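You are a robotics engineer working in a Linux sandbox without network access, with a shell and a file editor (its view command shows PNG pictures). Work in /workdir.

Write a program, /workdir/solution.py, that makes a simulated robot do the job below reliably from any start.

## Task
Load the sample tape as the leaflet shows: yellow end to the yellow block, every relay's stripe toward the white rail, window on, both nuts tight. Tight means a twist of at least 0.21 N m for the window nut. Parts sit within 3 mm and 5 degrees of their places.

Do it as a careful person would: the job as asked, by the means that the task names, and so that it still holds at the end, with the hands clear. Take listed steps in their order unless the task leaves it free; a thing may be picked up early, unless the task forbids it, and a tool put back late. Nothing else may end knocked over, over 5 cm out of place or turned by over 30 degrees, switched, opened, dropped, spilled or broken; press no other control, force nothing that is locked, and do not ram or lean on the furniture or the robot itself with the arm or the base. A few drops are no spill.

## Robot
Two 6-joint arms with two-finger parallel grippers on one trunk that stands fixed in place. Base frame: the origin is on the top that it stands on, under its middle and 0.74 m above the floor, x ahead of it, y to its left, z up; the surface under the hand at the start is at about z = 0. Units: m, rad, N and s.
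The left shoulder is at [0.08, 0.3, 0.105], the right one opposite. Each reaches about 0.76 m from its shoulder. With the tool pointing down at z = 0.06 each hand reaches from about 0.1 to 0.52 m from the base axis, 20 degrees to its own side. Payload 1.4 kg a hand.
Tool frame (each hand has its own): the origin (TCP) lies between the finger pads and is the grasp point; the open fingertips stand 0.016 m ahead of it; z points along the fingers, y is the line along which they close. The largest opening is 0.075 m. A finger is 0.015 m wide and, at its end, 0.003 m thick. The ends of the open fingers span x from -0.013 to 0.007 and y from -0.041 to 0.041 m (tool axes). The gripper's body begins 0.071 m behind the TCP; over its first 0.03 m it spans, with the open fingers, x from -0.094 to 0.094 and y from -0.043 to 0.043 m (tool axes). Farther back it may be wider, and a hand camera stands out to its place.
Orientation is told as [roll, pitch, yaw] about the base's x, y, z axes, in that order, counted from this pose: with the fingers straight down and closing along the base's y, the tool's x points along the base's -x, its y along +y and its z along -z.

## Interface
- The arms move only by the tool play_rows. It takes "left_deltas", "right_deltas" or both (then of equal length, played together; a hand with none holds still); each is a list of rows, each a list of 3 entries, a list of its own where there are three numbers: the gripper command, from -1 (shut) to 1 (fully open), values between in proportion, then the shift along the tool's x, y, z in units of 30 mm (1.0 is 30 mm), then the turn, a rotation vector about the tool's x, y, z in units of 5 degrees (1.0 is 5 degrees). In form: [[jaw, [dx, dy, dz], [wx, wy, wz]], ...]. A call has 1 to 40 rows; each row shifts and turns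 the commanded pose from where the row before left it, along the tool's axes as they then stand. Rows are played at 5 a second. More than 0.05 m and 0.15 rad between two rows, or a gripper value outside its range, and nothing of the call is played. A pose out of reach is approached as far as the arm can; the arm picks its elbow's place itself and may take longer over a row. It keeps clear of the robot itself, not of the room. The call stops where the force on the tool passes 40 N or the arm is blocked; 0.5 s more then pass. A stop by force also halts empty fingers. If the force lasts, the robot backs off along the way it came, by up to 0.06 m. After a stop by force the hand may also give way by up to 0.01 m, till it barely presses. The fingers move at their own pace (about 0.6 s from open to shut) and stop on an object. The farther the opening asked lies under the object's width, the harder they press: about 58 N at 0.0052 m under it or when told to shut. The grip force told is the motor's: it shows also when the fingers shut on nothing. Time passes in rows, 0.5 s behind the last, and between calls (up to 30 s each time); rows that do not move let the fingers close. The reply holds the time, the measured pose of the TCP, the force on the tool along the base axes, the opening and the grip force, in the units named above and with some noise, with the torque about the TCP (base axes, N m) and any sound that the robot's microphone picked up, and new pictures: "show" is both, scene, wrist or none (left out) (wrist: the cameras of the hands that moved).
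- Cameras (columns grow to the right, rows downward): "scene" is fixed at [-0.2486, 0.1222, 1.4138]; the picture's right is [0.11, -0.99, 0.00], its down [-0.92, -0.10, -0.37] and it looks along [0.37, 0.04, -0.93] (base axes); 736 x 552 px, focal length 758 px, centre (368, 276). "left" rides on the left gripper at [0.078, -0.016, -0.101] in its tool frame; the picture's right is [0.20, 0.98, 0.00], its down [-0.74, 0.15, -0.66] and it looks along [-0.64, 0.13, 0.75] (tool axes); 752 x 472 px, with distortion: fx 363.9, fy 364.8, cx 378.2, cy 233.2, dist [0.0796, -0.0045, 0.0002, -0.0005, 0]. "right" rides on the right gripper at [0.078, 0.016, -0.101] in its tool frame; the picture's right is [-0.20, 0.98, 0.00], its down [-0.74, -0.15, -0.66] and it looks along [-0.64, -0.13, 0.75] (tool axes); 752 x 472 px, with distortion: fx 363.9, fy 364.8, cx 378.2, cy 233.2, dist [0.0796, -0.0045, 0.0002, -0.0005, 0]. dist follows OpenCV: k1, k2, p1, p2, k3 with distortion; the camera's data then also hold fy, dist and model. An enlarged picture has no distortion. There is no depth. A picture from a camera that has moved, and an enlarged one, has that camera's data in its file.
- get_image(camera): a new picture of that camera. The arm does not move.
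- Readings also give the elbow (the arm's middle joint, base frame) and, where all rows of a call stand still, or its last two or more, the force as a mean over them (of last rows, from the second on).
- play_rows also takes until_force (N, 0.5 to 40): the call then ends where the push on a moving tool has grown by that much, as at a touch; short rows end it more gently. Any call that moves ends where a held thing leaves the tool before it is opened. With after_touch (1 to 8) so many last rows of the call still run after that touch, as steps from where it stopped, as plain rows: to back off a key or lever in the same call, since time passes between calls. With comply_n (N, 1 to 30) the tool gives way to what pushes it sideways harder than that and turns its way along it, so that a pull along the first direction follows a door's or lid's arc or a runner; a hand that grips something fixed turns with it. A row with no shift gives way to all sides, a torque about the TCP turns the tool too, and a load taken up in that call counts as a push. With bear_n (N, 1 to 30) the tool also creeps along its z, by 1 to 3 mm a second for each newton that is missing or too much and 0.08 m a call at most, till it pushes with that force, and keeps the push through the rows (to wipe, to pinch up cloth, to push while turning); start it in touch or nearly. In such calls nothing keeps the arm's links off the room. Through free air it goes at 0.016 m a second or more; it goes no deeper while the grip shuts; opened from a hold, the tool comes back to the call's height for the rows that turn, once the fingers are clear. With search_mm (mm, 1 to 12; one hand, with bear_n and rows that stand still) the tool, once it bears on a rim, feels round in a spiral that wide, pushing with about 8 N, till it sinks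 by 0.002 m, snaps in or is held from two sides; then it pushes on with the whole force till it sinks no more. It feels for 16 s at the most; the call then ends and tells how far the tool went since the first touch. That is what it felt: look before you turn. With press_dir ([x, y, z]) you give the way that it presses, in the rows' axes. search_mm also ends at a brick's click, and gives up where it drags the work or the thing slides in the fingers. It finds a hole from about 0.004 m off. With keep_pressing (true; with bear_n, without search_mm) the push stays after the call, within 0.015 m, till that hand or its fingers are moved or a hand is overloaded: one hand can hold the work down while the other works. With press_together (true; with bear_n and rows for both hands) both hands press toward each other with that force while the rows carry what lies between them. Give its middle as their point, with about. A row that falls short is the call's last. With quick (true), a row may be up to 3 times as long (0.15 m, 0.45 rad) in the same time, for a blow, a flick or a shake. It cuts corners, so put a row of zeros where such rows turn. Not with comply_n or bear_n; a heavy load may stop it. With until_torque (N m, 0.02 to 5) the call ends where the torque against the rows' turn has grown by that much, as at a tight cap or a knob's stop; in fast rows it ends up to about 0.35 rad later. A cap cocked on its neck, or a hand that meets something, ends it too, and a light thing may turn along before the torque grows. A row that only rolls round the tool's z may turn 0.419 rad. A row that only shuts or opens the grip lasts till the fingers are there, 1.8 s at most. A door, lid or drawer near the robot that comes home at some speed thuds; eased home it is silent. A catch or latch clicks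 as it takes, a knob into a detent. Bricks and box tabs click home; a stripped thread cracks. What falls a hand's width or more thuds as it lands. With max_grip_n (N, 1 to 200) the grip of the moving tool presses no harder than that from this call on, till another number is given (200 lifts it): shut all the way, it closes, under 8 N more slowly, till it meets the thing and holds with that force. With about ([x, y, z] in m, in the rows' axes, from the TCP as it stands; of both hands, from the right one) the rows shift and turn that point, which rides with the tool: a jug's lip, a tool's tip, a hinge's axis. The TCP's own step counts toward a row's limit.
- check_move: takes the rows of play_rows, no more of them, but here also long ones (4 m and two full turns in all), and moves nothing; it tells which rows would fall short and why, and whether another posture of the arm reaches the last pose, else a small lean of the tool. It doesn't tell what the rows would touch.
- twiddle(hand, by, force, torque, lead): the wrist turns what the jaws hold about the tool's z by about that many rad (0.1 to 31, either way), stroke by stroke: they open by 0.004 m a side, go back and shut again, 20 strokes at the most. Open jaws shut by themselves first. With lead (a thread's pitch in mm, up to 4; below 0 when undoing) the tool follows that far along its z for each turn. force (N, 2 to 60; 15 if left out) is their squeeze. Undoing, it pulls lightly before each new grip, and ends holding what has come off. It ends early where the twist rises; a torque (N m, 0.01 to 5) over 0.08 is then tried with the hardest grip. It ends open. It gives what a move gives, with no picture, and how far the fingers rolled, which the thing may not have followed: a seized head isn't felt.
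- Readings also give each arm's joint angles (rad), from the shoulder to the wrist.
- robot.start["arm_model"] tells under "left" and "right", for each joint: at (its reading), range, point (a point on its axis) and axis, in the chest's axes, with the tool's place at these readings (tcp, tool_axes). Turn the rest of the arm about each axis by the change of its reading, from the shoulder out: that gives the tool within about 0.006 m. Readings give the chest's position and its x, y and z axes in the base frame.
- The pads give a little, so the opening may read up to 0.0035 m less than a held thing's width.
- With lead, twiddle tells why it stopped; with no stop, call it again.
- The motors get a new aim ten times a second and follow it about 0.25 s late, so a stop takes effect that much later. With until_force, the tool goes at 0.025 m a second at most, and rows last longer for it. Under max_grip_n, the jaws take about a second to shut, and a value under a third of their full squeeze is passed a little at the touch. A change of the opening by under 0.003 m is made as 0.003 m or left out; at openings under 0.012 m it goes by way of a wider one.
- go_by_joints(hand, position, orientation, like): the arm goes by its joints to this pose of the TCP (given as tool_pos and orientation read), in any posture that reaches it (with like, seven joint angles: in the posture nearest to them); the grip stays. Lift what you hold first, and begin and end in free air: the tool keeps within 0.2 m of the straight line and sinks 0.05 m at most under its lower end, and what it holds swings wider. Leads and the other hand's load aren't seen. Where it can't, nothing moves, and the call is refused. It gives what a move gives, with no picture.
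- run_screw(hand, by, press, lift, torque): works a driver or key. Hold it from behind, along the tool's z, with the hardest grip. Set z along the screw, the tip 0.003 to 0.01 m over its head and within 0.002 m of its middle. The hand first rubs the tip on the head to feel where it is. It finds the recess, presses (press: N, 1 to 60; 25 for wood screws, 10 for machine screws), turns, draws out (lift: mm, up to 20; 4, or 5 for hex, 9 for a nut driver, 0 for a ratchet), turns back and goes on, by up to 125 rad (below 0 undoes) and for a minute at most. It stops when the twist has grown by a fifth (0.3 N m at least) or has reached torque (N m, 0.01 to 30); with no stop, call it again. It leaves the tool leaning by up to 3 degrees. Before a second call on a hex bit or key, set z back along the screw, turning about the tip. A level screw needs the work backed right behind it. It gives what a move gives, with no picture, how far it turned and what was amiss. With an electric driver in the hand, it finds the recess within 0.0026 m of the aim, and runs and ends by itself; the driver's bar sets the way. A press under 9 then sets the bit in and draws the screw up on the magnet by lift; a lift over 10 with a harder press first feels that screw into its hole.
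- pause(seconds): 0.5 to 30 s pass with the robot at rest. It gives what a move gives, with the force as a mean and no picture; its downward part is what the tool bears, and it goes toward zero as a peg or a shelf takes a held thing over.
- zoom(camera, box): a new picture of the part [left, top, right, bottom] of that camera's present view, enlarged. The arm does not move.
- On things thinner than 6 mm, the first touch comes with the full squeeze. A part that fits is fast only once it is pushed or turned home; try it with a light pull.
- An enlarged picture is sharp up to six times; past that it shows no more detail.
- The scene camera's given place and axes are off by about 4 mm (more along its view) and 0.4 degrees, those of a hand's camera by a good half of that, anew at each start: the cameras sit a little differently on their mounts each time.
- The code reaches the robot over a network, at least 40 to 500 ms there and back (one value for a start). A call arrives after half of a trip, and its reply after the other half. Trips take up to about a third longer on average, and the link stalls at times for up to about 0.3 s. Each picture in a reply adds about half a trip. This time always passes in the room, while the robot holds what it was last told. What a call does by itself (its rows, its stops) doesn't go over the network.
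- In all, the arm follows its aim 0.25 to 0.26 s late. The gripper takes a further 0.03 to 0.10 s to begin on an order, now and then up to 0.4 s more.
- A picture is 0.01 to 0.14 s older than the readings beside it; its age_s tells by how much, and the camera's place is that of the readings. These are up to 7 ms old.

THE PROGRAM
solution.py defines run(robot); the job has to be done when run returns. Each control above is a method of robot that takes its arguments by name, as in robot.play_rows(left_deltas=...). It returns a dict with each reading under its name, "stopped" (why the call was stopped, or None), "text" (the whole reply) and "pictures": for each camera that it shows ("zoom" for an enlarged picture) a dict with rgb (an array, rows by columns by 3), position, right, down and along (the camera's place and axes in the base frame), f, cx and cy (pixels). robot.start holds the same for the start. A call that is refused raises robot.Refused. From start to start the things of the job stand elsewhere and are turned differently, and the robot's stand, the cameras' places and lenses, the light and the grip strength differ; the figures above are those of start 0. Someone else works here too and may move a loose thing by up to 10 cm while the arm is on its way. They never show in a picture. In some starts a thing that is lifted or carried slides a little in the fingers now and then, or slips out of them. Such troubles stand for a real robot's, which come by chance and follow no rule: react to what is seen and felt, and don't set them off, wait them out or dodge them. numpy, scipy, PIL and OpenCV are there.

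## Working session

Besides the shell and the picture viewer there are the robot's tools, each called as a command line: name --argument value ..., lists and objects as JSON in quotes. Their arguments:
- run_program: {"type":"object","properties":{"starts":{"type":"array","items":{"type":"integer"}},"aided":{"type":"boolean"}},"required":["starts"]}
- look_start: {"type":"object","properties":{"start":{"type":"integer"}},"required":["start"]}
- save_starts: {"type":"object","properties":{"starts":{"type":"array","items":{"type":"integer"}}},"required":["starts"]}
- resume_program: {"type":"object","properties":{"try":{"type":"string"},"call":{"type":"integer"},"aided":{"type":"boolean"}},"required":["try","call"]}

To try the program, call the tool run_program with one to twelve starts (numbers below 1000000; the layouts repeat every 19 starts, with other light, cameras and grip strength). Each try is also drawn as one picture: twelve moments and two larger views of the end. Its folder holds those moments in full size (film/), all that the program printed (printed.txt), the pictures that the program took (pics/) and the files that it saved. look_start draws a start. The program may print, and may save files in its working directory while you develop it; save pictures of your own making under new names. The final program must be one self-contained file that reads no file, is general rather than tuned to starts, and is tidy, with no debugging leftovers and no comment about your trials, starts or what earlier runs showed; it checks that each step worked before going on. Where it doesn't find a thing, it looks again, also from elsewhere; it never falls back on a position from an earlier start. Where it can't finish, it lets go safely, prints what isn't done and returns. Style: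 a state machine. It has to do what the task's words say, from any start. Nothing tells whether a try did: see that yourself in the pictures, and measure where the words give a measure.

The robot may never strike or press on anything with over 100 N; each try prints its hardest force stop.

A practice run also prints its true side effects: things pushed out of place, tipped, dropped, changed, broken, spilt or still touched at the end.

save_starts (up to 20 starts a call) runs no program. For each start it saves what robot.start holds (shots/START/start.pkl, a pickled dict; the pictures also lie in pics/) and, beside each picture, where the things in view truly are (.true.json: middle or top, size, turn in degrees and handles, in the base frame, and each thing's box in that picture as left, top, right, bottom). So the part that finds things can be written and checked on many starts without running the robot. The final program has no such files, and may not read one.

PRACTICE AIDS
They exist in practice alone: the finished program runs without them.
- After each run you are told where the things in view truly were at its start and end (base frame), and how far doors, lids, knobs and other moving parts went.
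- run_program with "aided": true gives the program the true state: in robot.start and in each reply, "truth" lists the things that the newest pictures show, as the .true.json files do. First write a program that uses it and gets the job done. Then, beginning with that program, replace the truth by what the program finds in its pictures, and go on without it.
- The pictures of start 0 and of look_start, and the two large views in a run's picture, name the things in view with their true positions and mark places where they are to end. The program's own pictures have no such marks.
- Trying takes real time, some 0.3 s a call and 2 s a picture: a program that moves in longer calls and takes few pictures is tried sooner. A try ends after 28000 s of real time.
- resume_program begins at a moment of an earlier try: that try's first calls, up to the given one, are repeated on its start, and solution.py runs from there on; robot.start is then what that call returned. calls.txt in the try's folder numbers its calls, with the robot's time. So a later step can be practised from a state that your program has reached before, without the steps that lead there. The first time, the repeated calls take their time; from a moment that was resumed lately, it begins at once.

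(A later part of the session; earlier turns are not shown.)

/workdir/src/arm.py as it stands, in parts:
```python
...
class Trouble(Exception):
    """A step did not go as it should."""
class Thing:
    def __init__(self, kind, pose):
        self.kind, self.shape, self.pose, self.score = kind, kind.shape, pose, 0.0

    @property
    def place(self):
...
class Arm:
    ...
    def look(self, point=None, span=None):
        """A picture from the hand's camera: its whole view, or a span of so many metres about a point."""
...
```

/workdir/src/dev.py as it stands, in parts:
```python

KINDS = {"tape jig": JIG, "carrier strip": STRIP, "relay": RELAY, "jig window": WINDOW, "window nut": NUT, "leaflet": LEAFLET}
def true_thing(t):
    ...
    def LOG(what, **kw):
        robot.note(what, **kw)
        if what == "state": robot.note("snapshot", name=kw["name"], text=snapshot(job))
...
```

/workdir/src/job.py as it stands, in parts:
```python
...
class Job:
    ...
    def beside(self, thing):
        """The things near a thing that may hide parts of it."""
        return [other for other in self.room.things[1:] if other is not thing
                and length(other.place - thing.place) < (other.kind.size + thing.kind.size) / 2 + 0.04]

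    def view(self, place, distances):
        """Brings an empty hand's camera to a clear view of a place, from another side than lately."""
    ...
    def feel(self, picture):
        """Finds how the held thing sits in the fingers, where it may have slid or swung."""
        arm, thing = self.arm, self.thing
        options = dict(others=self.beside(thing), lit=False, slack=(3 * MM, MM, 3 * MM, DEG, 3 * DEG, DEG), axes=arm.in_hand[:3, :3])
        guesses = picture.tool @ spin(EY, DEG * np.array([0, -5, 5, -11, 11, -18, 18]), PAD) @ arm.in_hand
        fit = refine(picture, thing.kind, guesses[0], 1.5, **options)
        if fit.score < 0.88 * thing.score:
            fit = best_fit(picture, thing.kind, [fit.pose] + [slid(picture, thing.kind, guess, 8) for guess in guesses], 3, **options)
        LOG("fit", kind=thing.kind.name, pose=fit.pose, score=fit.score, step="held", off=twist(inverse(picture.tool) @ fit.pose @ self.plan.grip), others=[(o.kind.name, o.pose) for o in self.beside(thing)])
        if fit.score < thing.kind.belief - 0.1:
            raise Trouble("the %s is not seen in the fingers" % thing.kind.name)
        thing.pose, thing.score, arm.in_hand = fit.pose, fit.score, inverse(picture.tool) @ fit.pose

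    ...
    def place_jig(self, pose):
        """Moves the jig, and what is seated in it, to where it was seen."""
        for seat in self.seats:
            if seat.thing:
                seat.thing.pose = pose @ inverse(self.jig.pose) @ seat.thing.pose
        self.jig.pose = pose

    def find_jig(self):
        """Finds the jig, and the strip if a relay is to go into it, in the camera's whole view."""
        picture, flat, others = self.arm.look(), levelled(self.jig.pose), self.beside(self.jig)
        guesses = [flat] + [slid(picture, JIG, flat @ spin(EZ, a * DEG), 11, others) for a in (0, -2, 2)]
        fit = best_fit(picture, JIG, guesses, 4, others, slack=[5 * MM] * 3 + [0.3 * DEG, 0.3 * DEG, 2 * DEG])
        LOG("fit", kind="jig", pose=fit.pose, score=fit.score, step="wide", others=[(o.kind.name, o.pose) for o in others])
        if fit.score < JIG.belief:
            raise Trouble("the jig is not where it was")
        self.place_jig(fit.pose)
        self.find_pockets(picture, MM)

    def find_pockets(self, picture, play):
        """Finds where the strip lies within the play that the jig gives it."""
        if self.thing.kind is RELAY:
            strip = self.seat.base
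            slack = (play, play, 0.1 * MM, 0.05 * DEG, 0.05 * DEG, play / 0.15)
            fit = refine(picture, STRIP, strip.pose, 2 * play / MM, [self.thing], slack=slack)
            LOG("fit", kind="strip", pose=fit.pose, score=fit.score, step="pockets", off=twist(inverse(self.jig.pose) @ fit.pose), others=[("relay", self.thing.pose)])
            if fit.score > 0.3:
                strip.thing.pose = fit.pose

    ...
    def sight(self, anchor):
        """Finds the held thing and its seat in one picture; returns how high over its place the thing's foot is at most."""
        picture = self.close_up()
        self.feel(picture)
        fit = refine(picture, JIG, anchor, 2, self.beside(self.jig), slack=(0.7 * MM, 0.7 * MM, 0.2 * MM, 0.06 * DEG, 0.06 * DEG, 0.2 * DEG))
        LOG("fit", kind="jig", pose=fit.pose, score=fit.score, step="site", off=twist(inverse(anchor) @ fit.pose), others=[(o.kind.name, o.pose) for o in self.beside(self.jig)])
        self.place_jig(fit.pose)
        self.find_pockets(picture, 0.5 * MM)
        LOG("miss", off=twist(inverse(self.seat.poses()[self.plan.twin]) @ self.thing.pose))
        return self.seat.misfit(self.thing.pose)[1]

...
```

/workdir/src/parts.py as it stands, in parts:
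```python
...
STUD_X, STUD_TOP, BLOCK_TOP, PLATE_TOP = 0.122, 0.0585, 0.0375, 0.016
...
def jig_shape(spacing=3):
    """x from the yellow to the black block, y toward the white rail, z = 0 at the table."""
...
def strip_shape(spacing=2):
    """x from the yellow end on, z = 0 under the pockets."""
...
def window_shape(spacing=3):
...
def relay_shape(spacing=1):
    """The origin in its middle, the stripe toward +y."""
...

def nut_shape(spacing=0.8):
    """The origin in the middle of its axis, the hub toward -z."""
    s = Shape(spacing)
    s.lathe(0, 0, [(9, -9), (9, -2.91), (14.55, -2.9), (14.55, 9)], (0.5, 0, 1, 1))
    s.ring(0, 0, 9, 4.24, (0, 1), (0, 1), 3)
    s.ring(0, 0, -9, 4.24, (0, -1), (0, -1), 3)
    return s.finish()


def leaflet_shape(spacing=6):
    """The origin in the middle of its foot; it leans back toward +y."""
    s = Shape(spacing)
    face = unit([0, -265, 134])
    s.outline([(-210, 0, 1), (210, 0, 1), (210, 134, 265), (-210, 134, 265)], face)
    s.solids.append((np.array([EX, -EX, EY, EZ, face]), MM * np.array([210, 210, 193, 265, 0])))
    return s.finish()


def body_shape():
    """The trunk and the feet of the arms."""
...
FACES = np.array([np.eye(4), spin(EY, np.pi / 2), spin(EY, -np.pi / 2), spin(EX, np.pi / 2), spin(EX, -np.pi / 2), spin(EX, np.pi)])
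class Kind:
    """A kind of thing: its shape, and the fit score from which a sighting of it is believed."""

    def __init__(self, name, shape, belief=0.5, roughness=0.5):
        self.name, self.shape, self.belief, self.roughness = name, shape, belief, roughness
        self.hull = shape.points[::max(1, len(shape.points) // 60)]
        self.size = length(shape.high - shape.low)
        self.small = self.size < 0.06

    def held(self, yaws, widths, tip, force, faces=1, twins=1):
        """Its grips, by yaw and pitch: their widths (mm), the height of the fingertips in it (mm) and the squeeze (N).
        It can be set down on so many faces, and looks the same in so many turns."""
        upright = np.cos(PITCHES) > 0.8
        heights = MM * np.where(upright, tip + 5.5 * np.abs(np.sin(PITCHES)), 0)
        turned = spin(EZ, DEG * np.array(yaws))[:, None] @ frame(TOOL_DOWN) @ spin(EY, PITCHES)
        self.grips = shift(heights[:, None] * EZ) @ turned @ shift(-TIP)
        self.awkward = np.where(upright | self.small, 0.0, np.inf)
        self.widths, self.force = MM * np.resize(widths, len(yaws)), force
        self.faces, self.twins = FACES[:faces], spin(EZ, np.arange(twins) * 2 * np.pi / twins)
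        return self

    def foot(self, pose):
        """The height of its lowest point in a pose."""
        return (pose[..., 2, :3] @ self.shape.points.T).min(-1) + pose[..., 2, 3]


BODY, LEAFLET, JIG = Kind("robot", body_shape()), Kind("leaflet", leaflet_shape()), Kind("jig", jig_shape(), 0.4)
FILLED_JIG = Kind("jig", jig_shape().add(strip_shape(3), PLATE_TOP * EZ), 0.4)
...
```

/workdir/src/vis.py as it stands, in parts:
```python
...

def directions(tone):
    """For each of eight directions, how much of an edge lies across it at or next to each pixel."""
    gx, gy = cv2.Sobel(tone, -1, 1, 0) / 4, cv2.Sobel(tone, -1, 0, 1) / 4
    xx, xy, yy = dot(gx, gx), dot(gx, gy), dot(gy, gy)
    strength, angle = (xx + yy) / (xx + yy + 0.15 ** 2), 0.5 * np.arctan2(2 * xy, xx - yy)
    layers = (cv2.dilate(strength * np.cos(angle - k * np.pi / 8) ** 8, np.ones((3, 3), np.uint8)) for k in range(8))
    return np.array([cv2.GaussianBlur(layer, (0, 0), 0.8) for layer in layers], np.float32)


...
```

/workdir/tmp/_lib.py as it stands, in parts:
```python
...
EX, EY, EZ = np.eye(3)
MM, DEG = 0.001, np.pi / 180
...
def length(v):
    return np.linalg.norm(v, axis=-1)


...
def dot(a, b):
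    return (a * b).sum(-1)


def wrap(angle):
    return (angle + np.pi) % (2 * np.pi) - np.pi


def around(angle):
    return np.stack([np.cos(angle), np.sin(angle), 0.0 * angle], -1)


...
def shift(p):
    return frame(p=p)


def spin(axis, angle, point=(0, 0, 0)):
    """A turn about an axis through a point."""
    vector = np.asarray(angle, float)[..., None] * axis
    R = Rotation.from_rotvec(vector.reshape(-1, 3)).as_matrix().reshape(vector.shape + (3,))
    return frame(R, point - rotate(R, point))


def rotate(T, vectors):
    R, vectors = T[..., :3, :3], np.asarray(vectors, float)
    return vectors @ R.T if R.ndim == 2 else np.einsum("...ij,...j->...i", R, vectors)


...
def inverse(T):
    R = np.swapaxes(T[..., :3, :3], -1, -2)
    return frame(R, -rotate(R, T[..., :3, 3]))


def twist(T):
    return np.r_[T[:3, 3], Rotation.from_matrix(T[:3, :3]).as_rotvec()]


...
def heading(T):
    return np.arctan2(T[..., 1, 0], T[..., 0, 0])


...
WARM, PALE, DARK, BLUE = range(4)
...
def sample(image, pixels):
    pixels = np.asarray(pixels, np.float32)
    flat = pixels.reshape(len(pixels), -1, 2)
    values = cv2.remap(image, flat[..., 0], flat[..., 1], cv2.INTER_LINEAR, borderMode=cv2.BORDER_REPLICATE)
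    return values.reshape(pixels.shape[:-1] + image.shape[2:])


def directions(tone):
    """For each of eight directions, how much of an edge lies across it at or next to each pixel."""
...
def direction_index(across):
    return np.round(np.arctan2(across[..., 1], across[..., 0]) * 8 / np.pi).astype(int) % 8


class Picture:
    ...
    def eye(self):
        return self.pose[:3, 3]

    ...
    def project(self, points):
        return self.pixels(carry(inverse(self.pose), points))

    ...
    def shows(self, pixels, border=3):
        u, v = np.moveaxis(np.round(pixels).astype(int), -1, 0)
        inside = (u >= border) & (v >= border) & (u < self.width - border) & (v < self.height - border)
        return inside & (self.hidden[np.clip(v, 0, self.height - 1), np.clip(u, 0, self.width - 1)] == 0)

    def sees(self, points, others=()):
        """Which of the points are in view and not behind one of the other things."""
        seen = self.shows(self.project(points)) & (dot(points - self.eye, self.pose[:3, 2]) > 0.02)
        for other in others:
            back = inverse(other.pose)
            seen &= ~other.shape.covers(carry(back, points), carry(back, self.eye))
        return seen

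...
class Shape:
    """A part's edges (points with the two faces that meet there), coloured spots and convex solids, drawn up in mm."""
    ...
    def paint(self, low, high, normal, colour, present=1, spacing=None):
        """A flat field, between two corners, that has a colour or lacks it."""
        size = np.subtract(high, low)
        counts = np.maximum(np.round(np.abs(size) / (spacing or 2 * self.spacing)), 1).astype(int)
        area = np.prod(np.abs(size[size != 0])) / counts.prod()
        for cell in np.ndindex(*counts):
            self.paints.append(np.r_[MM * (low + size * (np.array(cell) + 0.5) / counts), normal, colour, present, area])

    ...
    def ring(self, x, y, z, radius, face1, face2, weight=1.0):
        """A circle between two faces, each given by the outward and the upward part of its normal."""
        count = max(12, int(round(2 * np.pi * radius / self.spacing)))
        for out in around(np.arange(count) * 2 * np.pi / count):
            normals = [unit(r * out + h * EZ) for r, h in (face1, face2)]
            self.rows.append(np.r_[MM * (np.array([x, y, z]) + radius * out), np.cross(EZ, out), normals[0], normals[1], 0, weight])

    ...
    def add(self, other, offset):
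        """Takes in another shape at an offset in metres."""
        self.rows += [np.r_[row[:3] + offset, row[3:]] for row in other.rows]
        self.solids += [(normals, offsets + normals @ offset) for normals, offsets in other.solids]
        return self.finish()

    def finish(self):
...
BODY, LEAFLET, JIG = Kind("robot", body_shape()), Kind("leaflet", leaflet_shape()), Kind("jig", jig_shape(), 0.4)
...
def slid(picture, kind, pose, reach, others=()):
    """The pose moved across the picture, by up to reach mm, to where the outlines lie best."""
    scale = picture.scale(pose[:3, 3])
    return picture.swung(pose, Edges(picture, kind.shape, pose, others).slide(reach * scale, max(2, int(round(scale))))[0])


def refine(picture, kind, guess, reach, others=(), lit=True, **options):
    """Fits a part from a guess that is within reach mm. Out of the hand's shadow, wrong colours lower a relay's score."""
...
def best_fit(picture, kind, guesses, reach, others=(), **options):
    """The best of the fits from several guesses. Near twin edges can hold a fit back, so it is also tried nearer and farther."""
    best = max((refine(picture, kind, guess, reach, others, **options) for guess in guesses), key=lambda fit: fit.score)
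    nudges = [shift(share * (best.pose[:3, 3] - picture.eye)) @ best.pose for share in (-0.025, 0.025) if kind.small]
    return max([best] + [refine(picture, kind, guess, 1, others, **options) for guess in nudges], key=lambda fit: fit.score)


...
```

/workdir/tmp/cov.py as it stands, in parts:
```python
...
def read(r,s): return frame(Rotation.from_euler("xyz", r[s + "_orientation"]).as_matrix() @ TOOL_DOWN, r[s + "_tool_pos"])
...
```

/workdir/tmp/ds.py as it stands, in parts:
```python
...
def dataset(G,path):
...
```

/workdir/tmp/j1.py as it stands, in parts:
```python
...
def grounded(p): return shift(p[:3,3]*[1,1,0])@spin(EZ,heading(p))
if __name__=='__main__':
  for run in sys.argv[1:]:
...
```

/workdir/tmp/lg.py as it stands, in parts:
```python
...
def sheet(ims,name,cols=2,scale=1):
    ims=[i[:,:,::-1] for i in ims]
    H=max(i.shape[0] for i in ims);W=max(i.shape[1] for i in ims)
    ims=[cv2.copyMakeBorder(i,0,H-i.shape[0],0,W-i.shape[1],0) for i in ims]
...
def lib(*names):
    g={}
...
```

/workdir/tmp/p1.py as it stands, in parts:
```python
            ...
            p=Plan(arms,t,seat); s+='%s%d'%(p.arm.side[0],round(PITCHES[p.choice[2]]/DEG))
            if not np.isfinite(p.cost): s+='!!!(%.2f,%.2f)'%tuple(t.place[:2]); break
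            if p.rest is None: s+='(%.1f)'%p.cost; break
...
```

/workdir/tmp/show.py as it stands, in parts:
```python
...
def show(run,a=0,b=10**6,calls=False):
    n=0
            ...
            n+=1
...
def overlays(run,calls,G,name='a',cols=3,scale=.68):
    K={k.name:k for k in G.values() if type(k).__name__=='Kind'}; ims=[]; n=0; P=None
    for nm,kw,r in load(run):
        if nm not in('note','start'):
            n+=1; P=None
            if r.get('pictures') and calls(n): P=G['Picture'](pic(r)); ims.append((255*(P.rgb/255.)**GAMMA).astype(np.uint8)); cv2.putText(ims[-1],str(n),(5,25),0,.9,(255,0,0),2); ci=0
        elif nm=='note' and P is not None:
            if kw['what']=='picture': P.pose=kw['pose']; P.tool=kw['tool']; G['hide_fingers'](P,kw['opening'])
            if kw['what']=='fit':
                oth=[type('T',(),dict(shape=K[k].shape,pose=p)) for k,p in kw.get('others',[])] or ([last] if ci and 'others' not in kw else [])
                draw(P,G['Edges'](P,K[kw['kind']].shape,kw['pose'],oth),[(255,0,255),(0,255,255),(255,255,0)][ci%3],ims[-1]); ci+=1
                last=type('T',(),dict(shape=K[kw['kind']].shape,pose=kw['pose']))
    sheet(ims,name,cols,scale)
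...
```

```bash
cd /workdir; python - <<'E'
p='/workdir/src/job.py'; s=open(p).read()
a=s.index('    def find_jig(self):'); b=s.index('    def find_pockets(')
s=s[:a]+'''    def find_jig(self):
        """Finds the jig, and the strip if a relay is to go into it, in the camera's whole view."""
        picture, jig, others = self.arm.look(), self.jig, self.beside(self.jig)
        flat = shift(jig.place * [1, 1, 0]) @ spin(EZ, heading(jig.pose))
        guesses = [flat] + [slid(picture, jig.kind, flat @ spin(EZ, a * DEG), 11, others) for a in (0, -2, 2)]
        fit = best_fit(picture, jig.kind, guesses, 4, others, slack=(5 * MM, 5 * MM, 1.5 * MM, 0.3 * DEG, 0.3 * DEG, 2 * DEG))
        LOG("fit", kind=jig.kind.tag, pose=fit.pose, score=fit.score, step="wide", others=[(o.kind.tag, o.pose) for o in others])
        if fit.score < jig.kind.belief:
            self.stale = True
            raise Trouble("the jig is not where it was")
        self.place_jig(fit.pose)
        self.find_pockets(picture, MM)

'''+s[b:]
a=s.index('        fit = refine(picture, JIG, anchor, 2'); b=s.index('        self.place_jig(fit.pose)\n        self.find_pockets(picture, 0.5')
s=s[:a]+'''        kind, others, slack = self.jig.kind, self.beside(self.jig), np.array([0.7 * MM, 0.7 * MM, 0.2 * MM, 0.06 * DEG, 0.06 * DEG, 0.2 * DEG])
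        near = refine(picture, kind, anchor, 2, others, slack=slack)
        far = refine(picture, kind, slid(picture, kind, anchor, 9, others), 2, others, slack=3 * slack)
        fit = far if far.score > near.score + 0.05 else near
        LOG("fit", kind=kind.tag, pose=fit.pose, score=fit.score, step="site", off=twist(inverse(anchor) @ fit.pose), others=[(o.kind.tag, o.pose) for o in others])
'''+s[b:]
s=s.replace('(o.kind.name, o.pose)','(o.kind.tag, o.pose)').replace('kind=thing.kind.name,','kind=thing.kind.tag,').replace('kind="strip"','kind="STRIP"').replace('[("relay", self','[("RELAY", self')
open(p,'w').write(s)
p='/workdir/src/arm.py'; s=open(p).read()
s=s.replace('''        self.kind, self.shape, self.pose, self.score = kind, kind.shape, pose, 0.0

''','''        self.kind, self.pose, self.score = kind, pose, 0.0

    @property
    def shape(self):
        return self.kind.shape

''')
open(p,'w').write(s)
p='/workdir/tmp/show.py'; s=open(p).read()
s=s.replace("K={k.name:k for k in G.values() if type(k).__name__=='Kind'};","K={n:k for n,k in G.items() if type(k).__name__=='Kind'}; K.update({k.name:k for n,k in list(K.items())[::-1]});")
open(p,'w').write(s)
E
cd tmp; cat > v1.py <<'E'
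from ds import *
G=lib('kin','vis','parts','hand','rec','arm')
D=dataset(G,glob.glob('/workdir/runs/010_start%s'%sys.argv[1])[0])
P=[p for p in D['pics'] if p.tag==sys.argv[2]]
print([p.tag for p in D['pics']].count('surveyA'),P[0].rgb.shape,[p.eye.round(2).tolist() for p in P][:6])
sheet([p.rgb for p in P],'a',3,.62)
E
python v1.py 3 surveyA
```

```text
12 (472, 752, 3) [[0.22, 0.54, 0.44], [0.31, 0.44, 0.44], [0.35, 0.32, 0.44], [0.33, 0.2, 0.44], [0.25, 0.09, 0.44], [0.14, 0.03, 0.44]]
```

View /workdir/tmp/a.png

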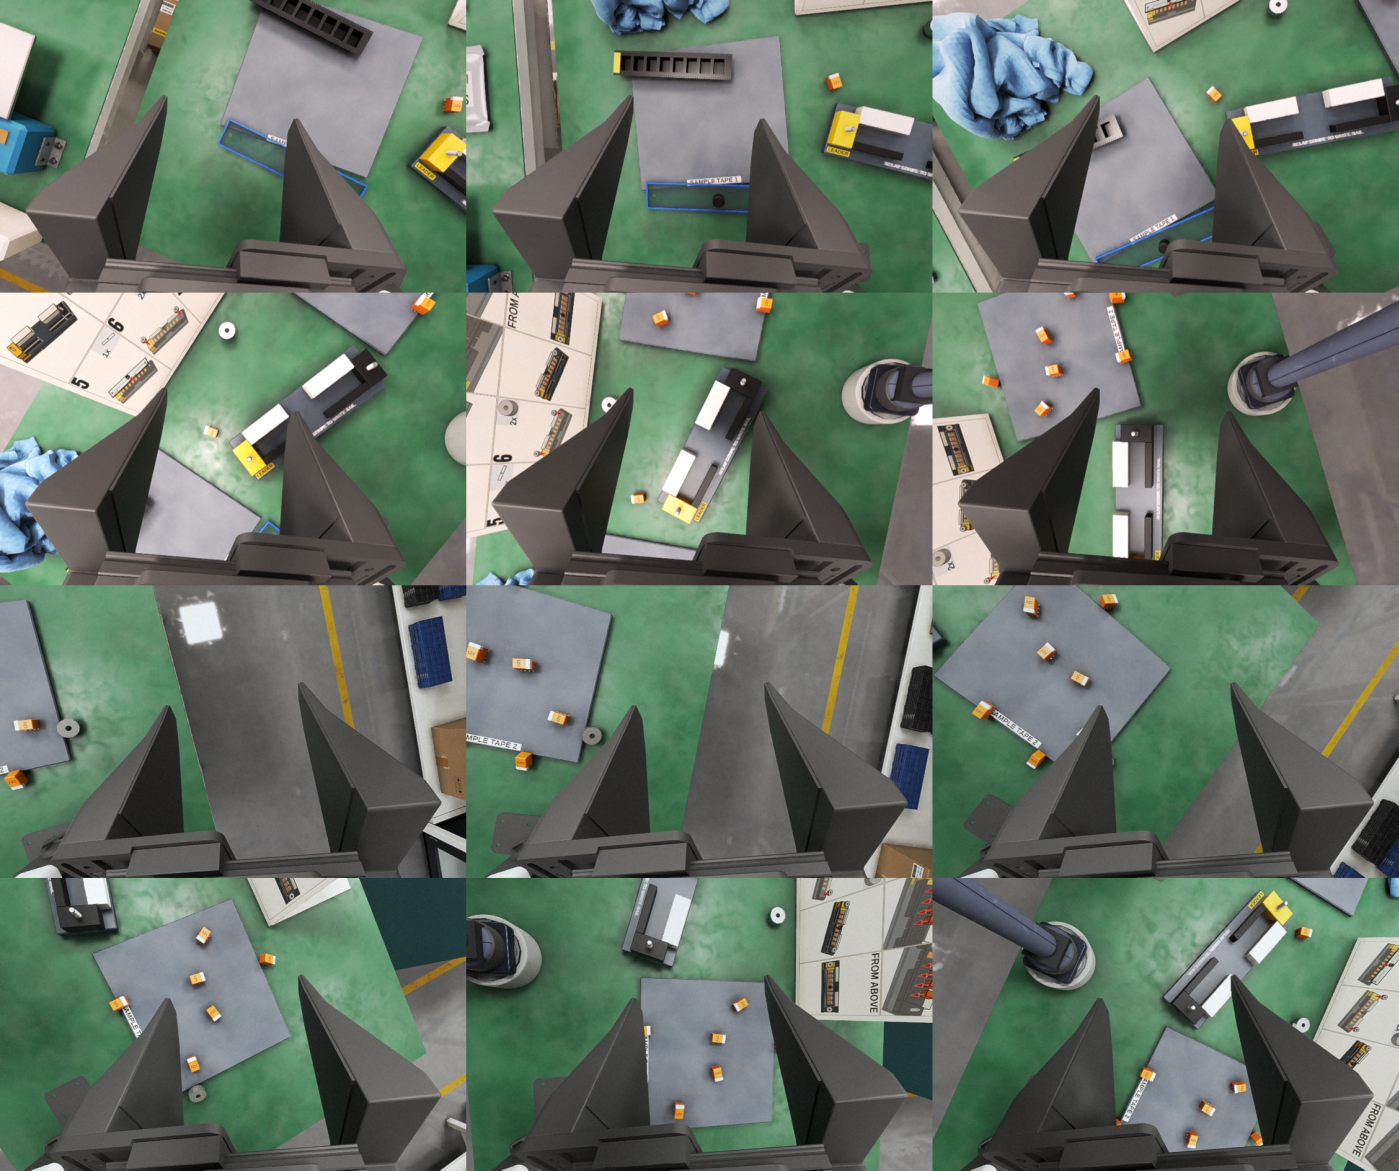

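```bash
cd /workdir; cat > src/hunt.py <<'E'


# ---------------------------------------------------------------- finding things on the table

CELL = 0.003
GRID = np.mgrid[0:1, -0.96:0.96:CELL, -0.06:0.81:CELL][::-1, 0].transpose(1, 2, 0)
BOARD = 0.004                      # half the height of the boards that things may lie on


def top_view(pictures, height, others):
    """Eight layers of edges and four of colours: what the pictures show at one height, as if seen from above."""
    points, total, weights = GRID + height * EZ, 0, 0.03
    for picture in pictures:
        pixels, sight = picture.project(points), picture.eye - points
        seen = picture.shows(pixels)
        seen[seen] = picture.sees(points[seen], others)
        weight = cv2.erode(seen.astype(np.float32), None, iterations=2) * np.minimum(0.5 * sight[..., 2] / dot(sight, sight), 1) ** 4
        edges = directions(sample(cv2.blur(picture.tone, (2, 2)), pixels))
        layers = np.concatenate([edges - edges.mean(0), sample(picture.colours, pixels).transpose(2, 0, 1)])
        total, weights = total + weight.astype(np.float32) * layers, weights + weight.astype(np.float32)
    return total / weights


def hunt(pictures, kind, lift=BOARD, others=(), count=16):
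    """Scores and poses, the best first, in which a thing that lies flat so high over the table matches the pictures."""
    shape, middle = kind.sign, lift - kind.shape.low[2] * kind.small
    rim = np.flatnonzero((np.abs(shape.points[:, 2] - kind.top) < 2 * MM) & (np.abs(shape.tangents[:, 2]) < 0.1))
    rim = rim[::len(rim) // 100 + 1]
    _, field, members = np.unique(2 * shape.colour + shape.present, return_inverse=True, return_counts=True)
    marks = np.vstack([shape.points[rim], shape.spots])
    weights = np.r_[np.full(len(rim), 1 / len(rim)), (shape.present - 0.5) / members[field]].astype(np.float32)
    border, (rows, columns, _) = int(kind.size / CELL) + 8, GRID.shape
    layers = np.pad(top_view(pictures, middle + kind.top, others), ((0, 0), (border, border), (border, border)))
    turns = spin(EZ, np.arange(0, 1 if kind.small else 360 / len(kind.twins), 3) * DEG)
    scores = np.zeros((len(turns), rows, columns), np.float32)
    for turn, score in zip(turns, scores):
        kinds = np.r_[direction_index(np.cross(EZ, rotate(turn, shape.tangents[rim]))), 8 + shape.colour]
        for layer, (u, v, _), weight in zip(kinds, np.round(rotate(turn, marks) / CELL).astype(int) + border, weights):
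            score += weight * layers[layer, v:v + rows, u:u + columns]
    best, found = scores.max(0), []
    for _ in range(count):
        v, u = np.unravel_index(np.argmax(best), best.shape)
        found.append((best[v, u], shift(GRID[v, u] + middle * EZ) @ turns[np.argmax(scores[:, v, u])]))
        best[length(GRID - GRID[v, u]) < (0.02 if kind.small else 0.05)] = -1
    return found
E
python - <<'E'
p='/workdir/src/parts.py'; s=open(p).read()
s=s.replace('''def nut_shape(''','''def blot_shape():
    """How a relay looks from afar, whichever way it lies."""
    s = Shape(4)
    s.ring(0, 0, 5, 11, (0, 1), (0, 1))
    s.paint((-6, -6, 5), (6, 6, 5), EZ, WARM, spacing=3)
    for x, y, _ in 23 * around(np.arange(12) * np.pi / 6):
        s.paint((x - 1, y - 1, 5), (x + 1, y + 1, 5), EZ, WARM, 0)
    return s.finish()


def nut_shape(''')
s=s.replace('''    s.solids.append((np.array([EX, -EX, EY, EZ, face])''','''    s.paint((-210, 4, 1), (210, 16, 1), EZ, PALE)
    s.paint((-210, -16, 1), (210, -4, 1), EZ, PALE, 0)
    for side in (-1, 1):
        s.paint((side * 216, 0, 1), (side * 246, 12, 1), EZ, PALE, 0, 6)
    s.solids.append((np.array([EX, -EX, EY, EZ, face])''')
s=s.replace('''    """A kind of thing: its shape, and the fit score from which a sighting of it is believed."""

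    def __init__(self, name, shape, belief=0.5, roughness=0.5):
        self.name, self.shape, self.belief, self.roughness = name, shape, belief, roughness
''','''    """A kind of thing: its shape, the height in it (mm) of the outlines that tell it from afar, and the fit score from
    which a sighting of it is believed."""

    def __init__(self, name, shape, top=0, belief=0.5, roughness=0.5, sign=None):
        self.name, self.shape, self.top, self.belief, self.roughness = name, shape, top * MM, belief, roughness
        self.sign, self.twins = sign or shape, FACES[:1]
''')
a=s.index('BODY, LEAFLET, JIG =')
s=s[:a]+'''BODY, LEAFLET, JIG = Kind("robot", body_shape()), Kind("leaflet", leaflet_shape(), 1, 0.3), Kind("jig", jig_shape(), 36.5, 0.4)
FILLED_JIG = Kind("jig", jig_shape().add(strip_shape(3), PLATE_TOP * EZ), 36.5, 0.4)
CLOSED_JIG = Kind("jig", jig_shape().add(strip_shape(6), PLATE_TOP * EZ).add(window_shape(), BLOCK_TOP * EZ), 36.5, 0.4)
STRIP = Kind("strip", strip_shape(), 21).held((0, 180), 44, 13, 200)
RELAY = Kind("relay", relay_shape(), 5, sign=blot_shape()).held((0, 90, 180, 270), (24, 15), 1, 200, faces=5)
WINDOW = Kind("window", window_shape(), 5).held(range(0, 360, 30), 22, 11, 200, twins=2)
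NUT = Kind("nut", nut_shape(), 9, 0.6, 1.1).held(range(0, 360, 30), 30, -1, 200, faces=2, twins=12)
'''
open(p,'w').write(s)
E
cd tmp; cat > h1.py <<'E'
from ds import *
import time
G=lib('kin','vis','parts','hand','rec','arm','hunt'); globals().update({k:v for k,v in G.items() if k not in('load','pic','draw','sheet')})
KINDS = {"tape jig": JIG, "carrier strip": STRIP, "relay": RELAY, "jig window": WINDOW, "window nut": NUT, "leaflet": LEAFLET}
def true_thing(t):
    k = KINDS[t["name"]]; c = np.array(t["centre"]); R = spin(EZ, t["yaw"] * DEG)
    off = {JIG: (0, 0, -c[2]), STRIP: (0, 0, -.0105), WINDOW: (0, 0, -.0125), LEAFLET: (0, -.0965, -c[2])}.get(k, (0, 0, 0))
    return Thing(k, shift(c) @ R @ shift(off))
def report(kind,found,T,n):
    out=[]
    for s,p in found[:n]:
        t=min([t for t in T if t.kind is kind],key=lambda t:length((t.place-p[:3,3])[:2])); d=length((t.place-p[:3,3])[:2])
        da=np.degrees(wrap((heading(p)-heading(t.pose))*len(kind.twins))/len(kind.twins))
        out.append('%.2f'%s+(('*%.0f'%(d*1e3)+('' if kind.small else '/%.0f'%da)) if d<.03 else '(%.2f,%.2f)'%tuple(p[:2,3])))
    return ' '.join(out)
if __name__=='__main__':
  for st in sys.argv[2:]:
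    D=dataset(G,glob.glob('/workdir/runs/010_start%s'%st)[0]); T=[true_thing(t) for t in D['truth'] if t['name'] in KINDS]
    P=[p for p in D['pics'] if p.tag in sys.argv[1].split(',')]
    print('==',st,len(P))
    leaf=[t for t in T if t.kind is LEAFLET]
    for kind,n in((LEAFLET,3),(JIG,2),(STRIP,3),(WINDOW,3),(RELAY,12),(NUT,6)):
        t=time.time(); f=hunt(P,kind,BOARD*(kind not in(JIG,LEAFLET)),leaf if kind is not LEAFLET else ()); print(kind.name,report(kind,f,T,n),'%.1fs'%(time.time()-t))
E
python h1.py surveyA 0 3 5 > h1a.txt & python h1.py surveyA 10 12 15 > h1b.txt; wait; cat h1a.txt h1b.txt
```

```text
== 0 12
leaflet 1.09*5/-2 0.91(0.51,0.27) 0.90(0.51,0.17) 3.0s
jig 1.39*6/1 0.77(0.27,0.49) 2.9s
strip 0.66(0.28,0.28) 0.65(0.17,0.88) 0.63(0.36,0.37) 2.5s
window 0.80*4/-1 0.60(0.21,0.61) 0.54(0.32,0.62) 2.1s
relay 0.68*9 0.67*9 0.63*9 0.61*5 0.58*11 0.53(0.07,0.88) 0.51(0.71,-0.33) 0.50*11 0.50*15 0.48*16 0.47(0.17,-0.79) 0.46(0.11,-0.79) 1.5s
nut 0.38*6 0.29*14 0.22(0.16,0.50) 0.22(0.11,0.50) 0.22(0.13,0.50) 0.22(0.26,0.61) 1.5s
== 3 12
leaflet 1.03*8/-0 0.85(0.52,0.05) 0.84(0.52,0.15) 2.5s
jig 1.33*5/0 0.68(0.32,0.11) 2.6s
strip 0.80*6/1 0.64(0.27,0.14) 0.57(0.47,0.73) 2.3s
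window 0.73*18/2 0.64(0.20,0.53) 0.58(0.19,0.43) 2.1s
relay 0.71*2 0.67*2 0.65*4 0.64*3 0.61*3 0.61*8 0.59*11 0.58*5 0.51(0.45,0.63) 0.50(0.16,-0.82) 0.50(0.73,-0.35) 0.44(0.32,-0.82) 1.5s
nut 0.38*4 0.33(0.19,0.46) 0.22(0.34,-0.21) 0.21*8 0.20(0.39,-0.08) 0.20(0.47,-0.17) 1.4s
== 5 12
leaflet 1.05*11/-0 0.88(0.51,0.20) 0.88(0.51,0.31) 2.5s
jig 1.42*7/1 0.73(0.26,0.49) 2.7s
strip 0.68(0.28,0.28) 0.63(0.36,0.38) 0.61(0.27,0.47) 2.4s
window 0.77*11/0 0.60(0.43,0.66) 0.56(0.41,0.55) 2.0s
relay 0.69*4 0.69*7 0.67*9 0.65*2 0.63*4 0.62*5 0.60*10 0.54*5 0.51(0.73,-0.31) 0.50(0.17,-0.79) 0.47(0.49,-0.73) 0.46(0.42,-0.73) 1.5s
nut 0.32*8 0.27(0.42,0.60) 0.21(0.25,0.06) 0.20(0.38,0.19) 0.20(0.34,-0.05) 0.20(0.34,-0.11) 1.4s
== 10 12
leaflet 1.04*12/-0 0.88(0.46,-0.18) 0.88(0.47,-0.08) 3.0s
jig 1.37*10/-2 0.73(0.12,0.68) 2.9s
strip 0.69(0.39,0.53) 0.63*10/0 0.62(0.10,0.69) 2.6s
window 0.90*18/-2 0.66(0.40,0.20) 0.65(0.41,0.32) 2.1s
relay 0.79(0.06,0.53) 0.76*8 0.74*9 0.73*2 0.71*7 0.70*9 0.66*8 0.64(0.50,0.53) 0.64*7 0.63*9 0.52(-0.01,0.73) 0.44(0.07,-0.59) 1.5s
nut 0.41*4 0.27(0.40,0.25) 0.26(0.17,-0.62) 0.24(0.23,-0.54) 0.24(0.29,-0.47) 0.23(0.32,-0.55) 1.5s
== 12 12
leaflet 1.06*9/0 0.89(0.51,0.21) 0.85(0.51,0.11) 2.7s
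jig 1.32*2/1 0.76(0.38,0.15) 2.7s
strip 0.71*6/-2 0.64(0.32,0.16) 0.60(0.39,0.28) 2.4s
window 0.80*12/1 0.66(0.44,0.29) 0.58(0.43,0.40) 2.1s
relay 0.69*9 0.66*6 0.66*8 0.64*8 0.62*5 0.60*7 0.59*4 0.57(0.14,0.49) 0.57*11 0.49(0.73,-0.34) 0.47(0.12,-0.82) 0.47(0.34,0.78) 1.6s
nut 0.36*6 0.36*8 0.23(0.43,0.33) 0.20(0.42,0.02) 0.20(0.36,-0.21) 0.19(0.18,0.48) 1.5s
== 15 12
leaflet 1.09*3/0 0.89(0.51,0.07) 0.89(0.51,-0.03) 2.5s
jig 1.33*6/1 0.77(0.46,0.68) 2.7s
strip 0.67(0.23,0.68) 0.67*4/-2 0.65(0.43,0.67) 2.3s
window 0.82*6/-1 0.65(0.43,0.37) 0.62(0.41,0.47) 2.1s
relay 0.71(0.50,0.67) 0.68*6 0.67*4 0.65(0.07,0.68) 0.63*4 0.63*8 0.63*1 0.62*4 0.56*9 0.53*1 0.50(0.33,0.69) 0.49(0.72,-0.39) 1.4s
nut 0.38*5 0.27*4 0.24(0.15,-0.44) 0.22(0.41,-0.34) 0.22(0.38,0.13) 0.21(0.35,-0.31) 1.4s
```

```bash
cd /workdir/tmp; cat > h2.py <<'E'
from h1 import *
ims=[]
for st in sys.argv[2:]:
    D=dataset(G,glob.glob('/workdir/runs/010_start%s'%st)[0]); T=[true_thing(t) for t in D['truth'] if t['name'] in KINDS]
    P=[p for p in D['pics'] if p.tag in sys.argv[1].split(',')]; leaf=[t for t in T if t.kind is LEAFLET]
    pts=GRID+.023*EZ; tot=0;W=.03
    for p in P:
        px=p.project(pts); seen=p.shows(px); seen[seen]=p.sees(pts[seen],leaf); s=p.eye-pts
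        w=cv2.erode(seen.astype(np.float32),None,iterations=2)*np.minimum(.5*s[...,2]/dot(s,s),1)**4
        tot=tot+w[...,None]*sample(p.rgb,px); W=W+w
    im=(tot/W[...,None]).astype(np.uint8); L=top_view(P,.023,leaf); e=np.clip(L[:8].max(0)*450,0,255).astype(np.uint8)
    ims+= [np.ascontiguousarray(a.transpose(1,0,2)[::-1,::-1]) for a in (im,np.dstack([e]*3))]
sheet(ims,'a',2,1.1)
E
python h2.py surveyA 0 5 10
```

```text
(no output)
```

View /workdir/tmp/a.png

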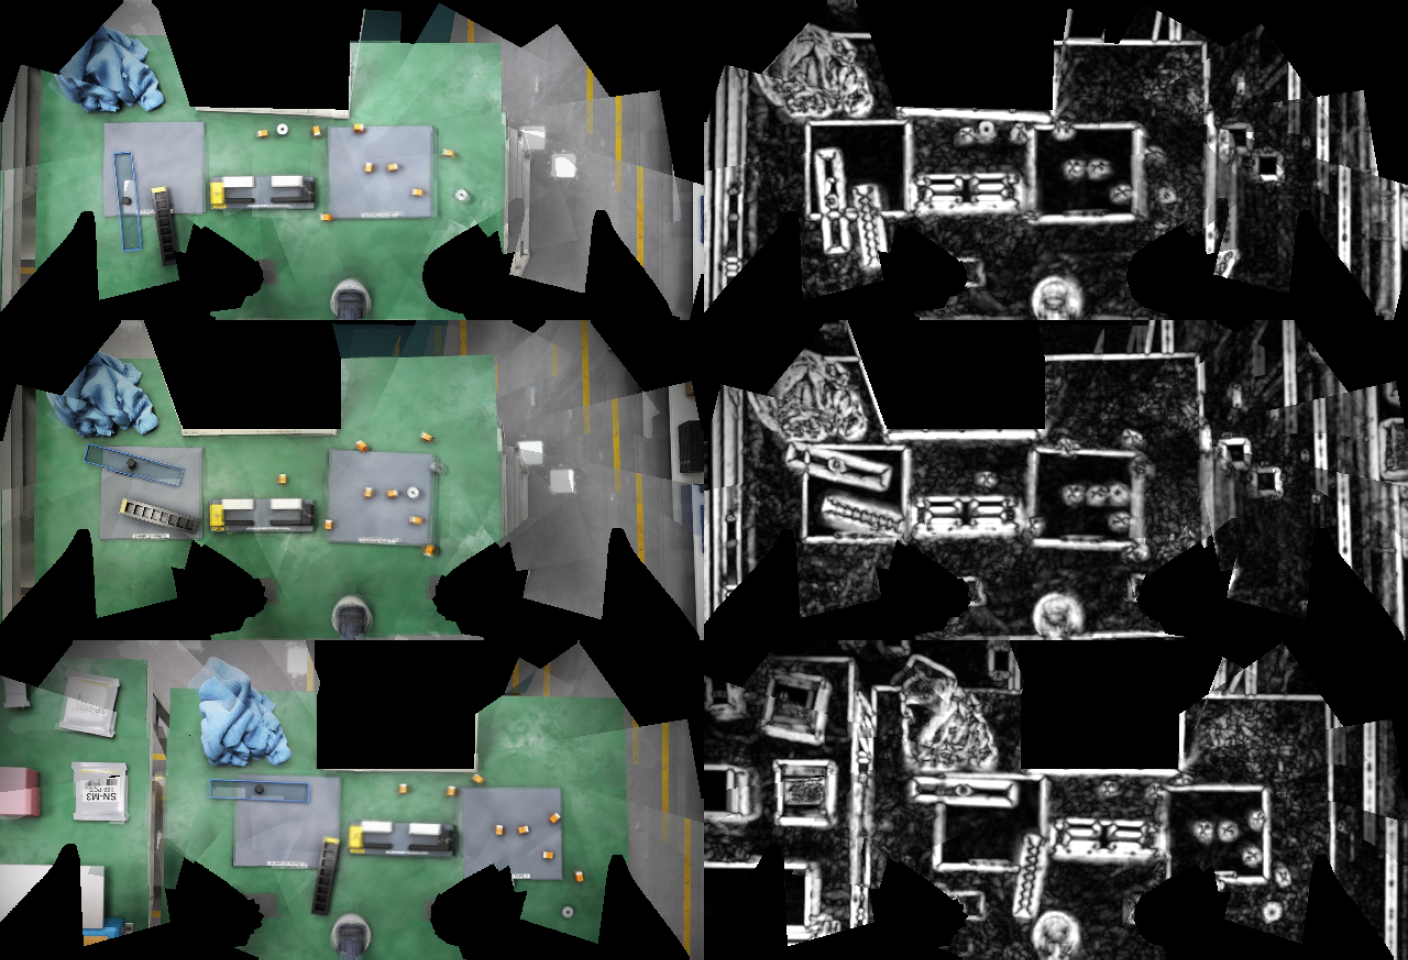

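```bash
cd /workdir; python - <<'E'
p='/workdir/src/vis.py'; s=open(p).read()
s=s.replace('def directions(tone):','def directions(tone, spread=3):').replace('np.ones((3, 3), np.uint8)) for k','np.ones((spread, spread), np.uint8)) for k')
open(p,'w').write(s)
p='/workdir/src/hunt.py'; s=open(p).read()
s=s.replace('pixels))\n        layers','pixels), 1)\n        layers').replace('(shape.present - 0.5) / members','0.3 * (shape.present - 0.5) / members').replace('cv2.blur(picture.tone, (2, 2))','picture.tone')
open(p,'w').write(s)
E
cd tmp; python - <<'E'
s=open('h1.py').read()
s=s.replace("t=time.time(); f=hunt(P,kind,BOARD*(kind not in(JIG,LEAFLET)),leaf if kind is not LEAFLET else ()); print","known=[t for t in T if t.kind in {LEAFLET:(),JIG:(LEAFLET,),STRIP:(LEAFLET,JIG),WINDOW:(LEAFLET,JIG)}.get(kind,(LEAFLET,JIG,STRIP,WINDOW))]+D['room'].things\n        t=time.time(); f=hunt(P,kind,BOARD*(kind not in(JIG,LEAFLET)),known); print")
open('h1.py','w').write(s)
E
python h1.py surveyA,surveyB 0 3 5 > h1a.txt & python h1.py surveyA,surveyB 10 12 15 > h1b.txt; wait; cat h1a.txt h1b.txt
```

```text
== 0 24
leaflet 0.73*2/-2 0.63(0.51,0.17) 0.62(0.51,0.27) 10.9s
jig 0.67*1/-2 0.34(0.35,0.24) 11.3s
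strip 0.42*1/-0 0.29(0.17,0.88) 0.24(0.12,0.50) 12.1s
window 0.51*0/-1 0.41(0.31,0.62) 0.36(0.21,0.61) 12.3s
relay 0.38(0.46,0.19) 0.36*6 0.35*6 0.32(0.28,-0.30) 0.31*5 0.31*11 0.29*7 0.27*13 0.27*11 0.25(0.07,0.88) 0.20*18 0.20(0.09,-0.37) 18.7s
nut 0.35*6 0.26*14 0.17(0.29,-0.18) 0.16(0.35,-0.05) 0.15(0.35,-0.11) 0.15(0.46,-0.02) 25.1s
== 3 24
leaflet 0.72*5/-0 0.62(0.51,0.15) 0.62(0.51,0.05) 9.9s
jig 0.66*5/0 0.33(0.32,0.11) 10.0s
strip 0.46*4/1 0.29(0.26,0.77) 0.28(0.32,0.77) 11.3s
window 0.59*5/-1 0.45(0.19,0.41) 0.44(0.20,0.53) 11.7s
relay 0.35(0.47,0.08) 0.34*10 0.34*7 0.33*2 0.33*5 0.33*5 0.32*2 0.31*2 0.27*8 0.24(0.40,0.77) 0.24(0.25,-0.33) 0.19(0.31,0.77) 24.2s
nut 0.28*3 0.20*11 0.17(0.35,-0.21) 0.17(0.27,-0.28) 0.16(0.39,-0.08) 0.16(0.35,-0.15) 22.8s
== 5 24
leaflet 0.71*11/-0 0.63(0.51,0.31) 0.61(0.51,0.20) 10.0s
jig 0.69*7/1 0.34(0.34,0.25) 8.4s
strip 0.32*8/2 0.22(0.34,0.38) 0.19(0.19,-0.11) 13.6s
window 0.48*15/0 0.36(0.43,0.65) 0.35(0.41,0.55) 13.8s
relay 0.34*4 0.34*10 0.33*8 0.30*8 0.29*3 0.28(0.34,-0.17) 0.27*12 0.26*2 0.25*6 0.20(0.25,0.37) 0.19(0.52,0.73) 0.17(0.41,0.60) 18.0s
nut 0.26*8 0.18(0.25,0.06) 0.17(0.27,-0.18) 0.16(0.38,0.19) 0.15(0.34,-0.11) 0.15(0.34,-0.04) 19.8s
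== 10 24
leaflet 0.65*12/-0 0.57(0.46,-0.08) 0.57(0.46,-0.18) 10.6s
jig 0.68*10/-2 0.34(0.33,-0.13) 10.8s
strip 0.41*10/0 0.24(0.10,0.69) 0.21(0.10,0.08) 9.9s
window 0.60*18/-2 0.45(0.40,0.20) 0.43(0.41,0.32) 13.2s
relay 0.41*9 0.41*10 0.40*9 0.40*5 0.38*9 0.36(0.07,-0.59) 0.32*12 0.32(0.14,-0.43) 0.29*11 0.28*7 0.23(-0.01,0.73) 0.23(0.48,0.32) 23.4s
nut 0.39*4 0.27*6 0.21(0.29,-0.40) 0.21(0.29,-0.47) 0.21(0.22,-0.54) 0.18(0.16,-0.62) 25.0s
== 12 24
leaflet 0.72*9/0 0.63(0.51,0.21) 0.61(0.51,0.11) 8.7s
jig 0.67*6/1 0.36(0.38,0.15) 10.5s
strip 0.41*6/1 0.27(0.24,0.79) 0.25(0.17,0.79) 14.6s
window 0.57*12/1 0.45(0.44,0.29) 0.42(0.43,0.40) 12.9s
relay 0.37(0.18,-0.15) 0.35(0.54,-0.17) 0.34*9 0.34*4 0.33*6 0.33*7 0.32*6 0.32*6 0.32*5 0.27*9 0.20(0.52,0.58) 0.19(0.34,0.78) 19.1s
nut 0.32*8 0.30*5 0.18(0.24,-0.13) 0.17(0.36,-0.21) 0.17(0.36,-0.14) 0.17(0.29,-0.28) 23.5s
== 15 24
leaflet 0.70*5/0 0.62(0.51,0.07) 0.60(0.51,-0.04) 10.7s
jig 0.62*2/1 0.33(0.33,0.02) 8.9s
strip 0.41*4/-2 0.29(0.23,0.69) 0.26(0.42,0.69) 14.2s
window 0.55*5/-1 0.41(0.43,0.38) 0.40(0.41,0.49) 16.7s
relay 0.34(0.32,-0.45) 0.34*10 0.34*4 0.31*4 0.31*4 0.29*15 0.28*4 0.28*9 0.26(0.22,-0.32) 0.23*3 0.22(0.52,0.47) 0.21(0.07,0.69) 23.6s
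nut 0.31*5 0.27*6 0.18(0.28,-0.38) 0.17(0.35,-0.31) 0.17(0.41,-0.34) 0.16(0.35,-0.25) 13.6s
```

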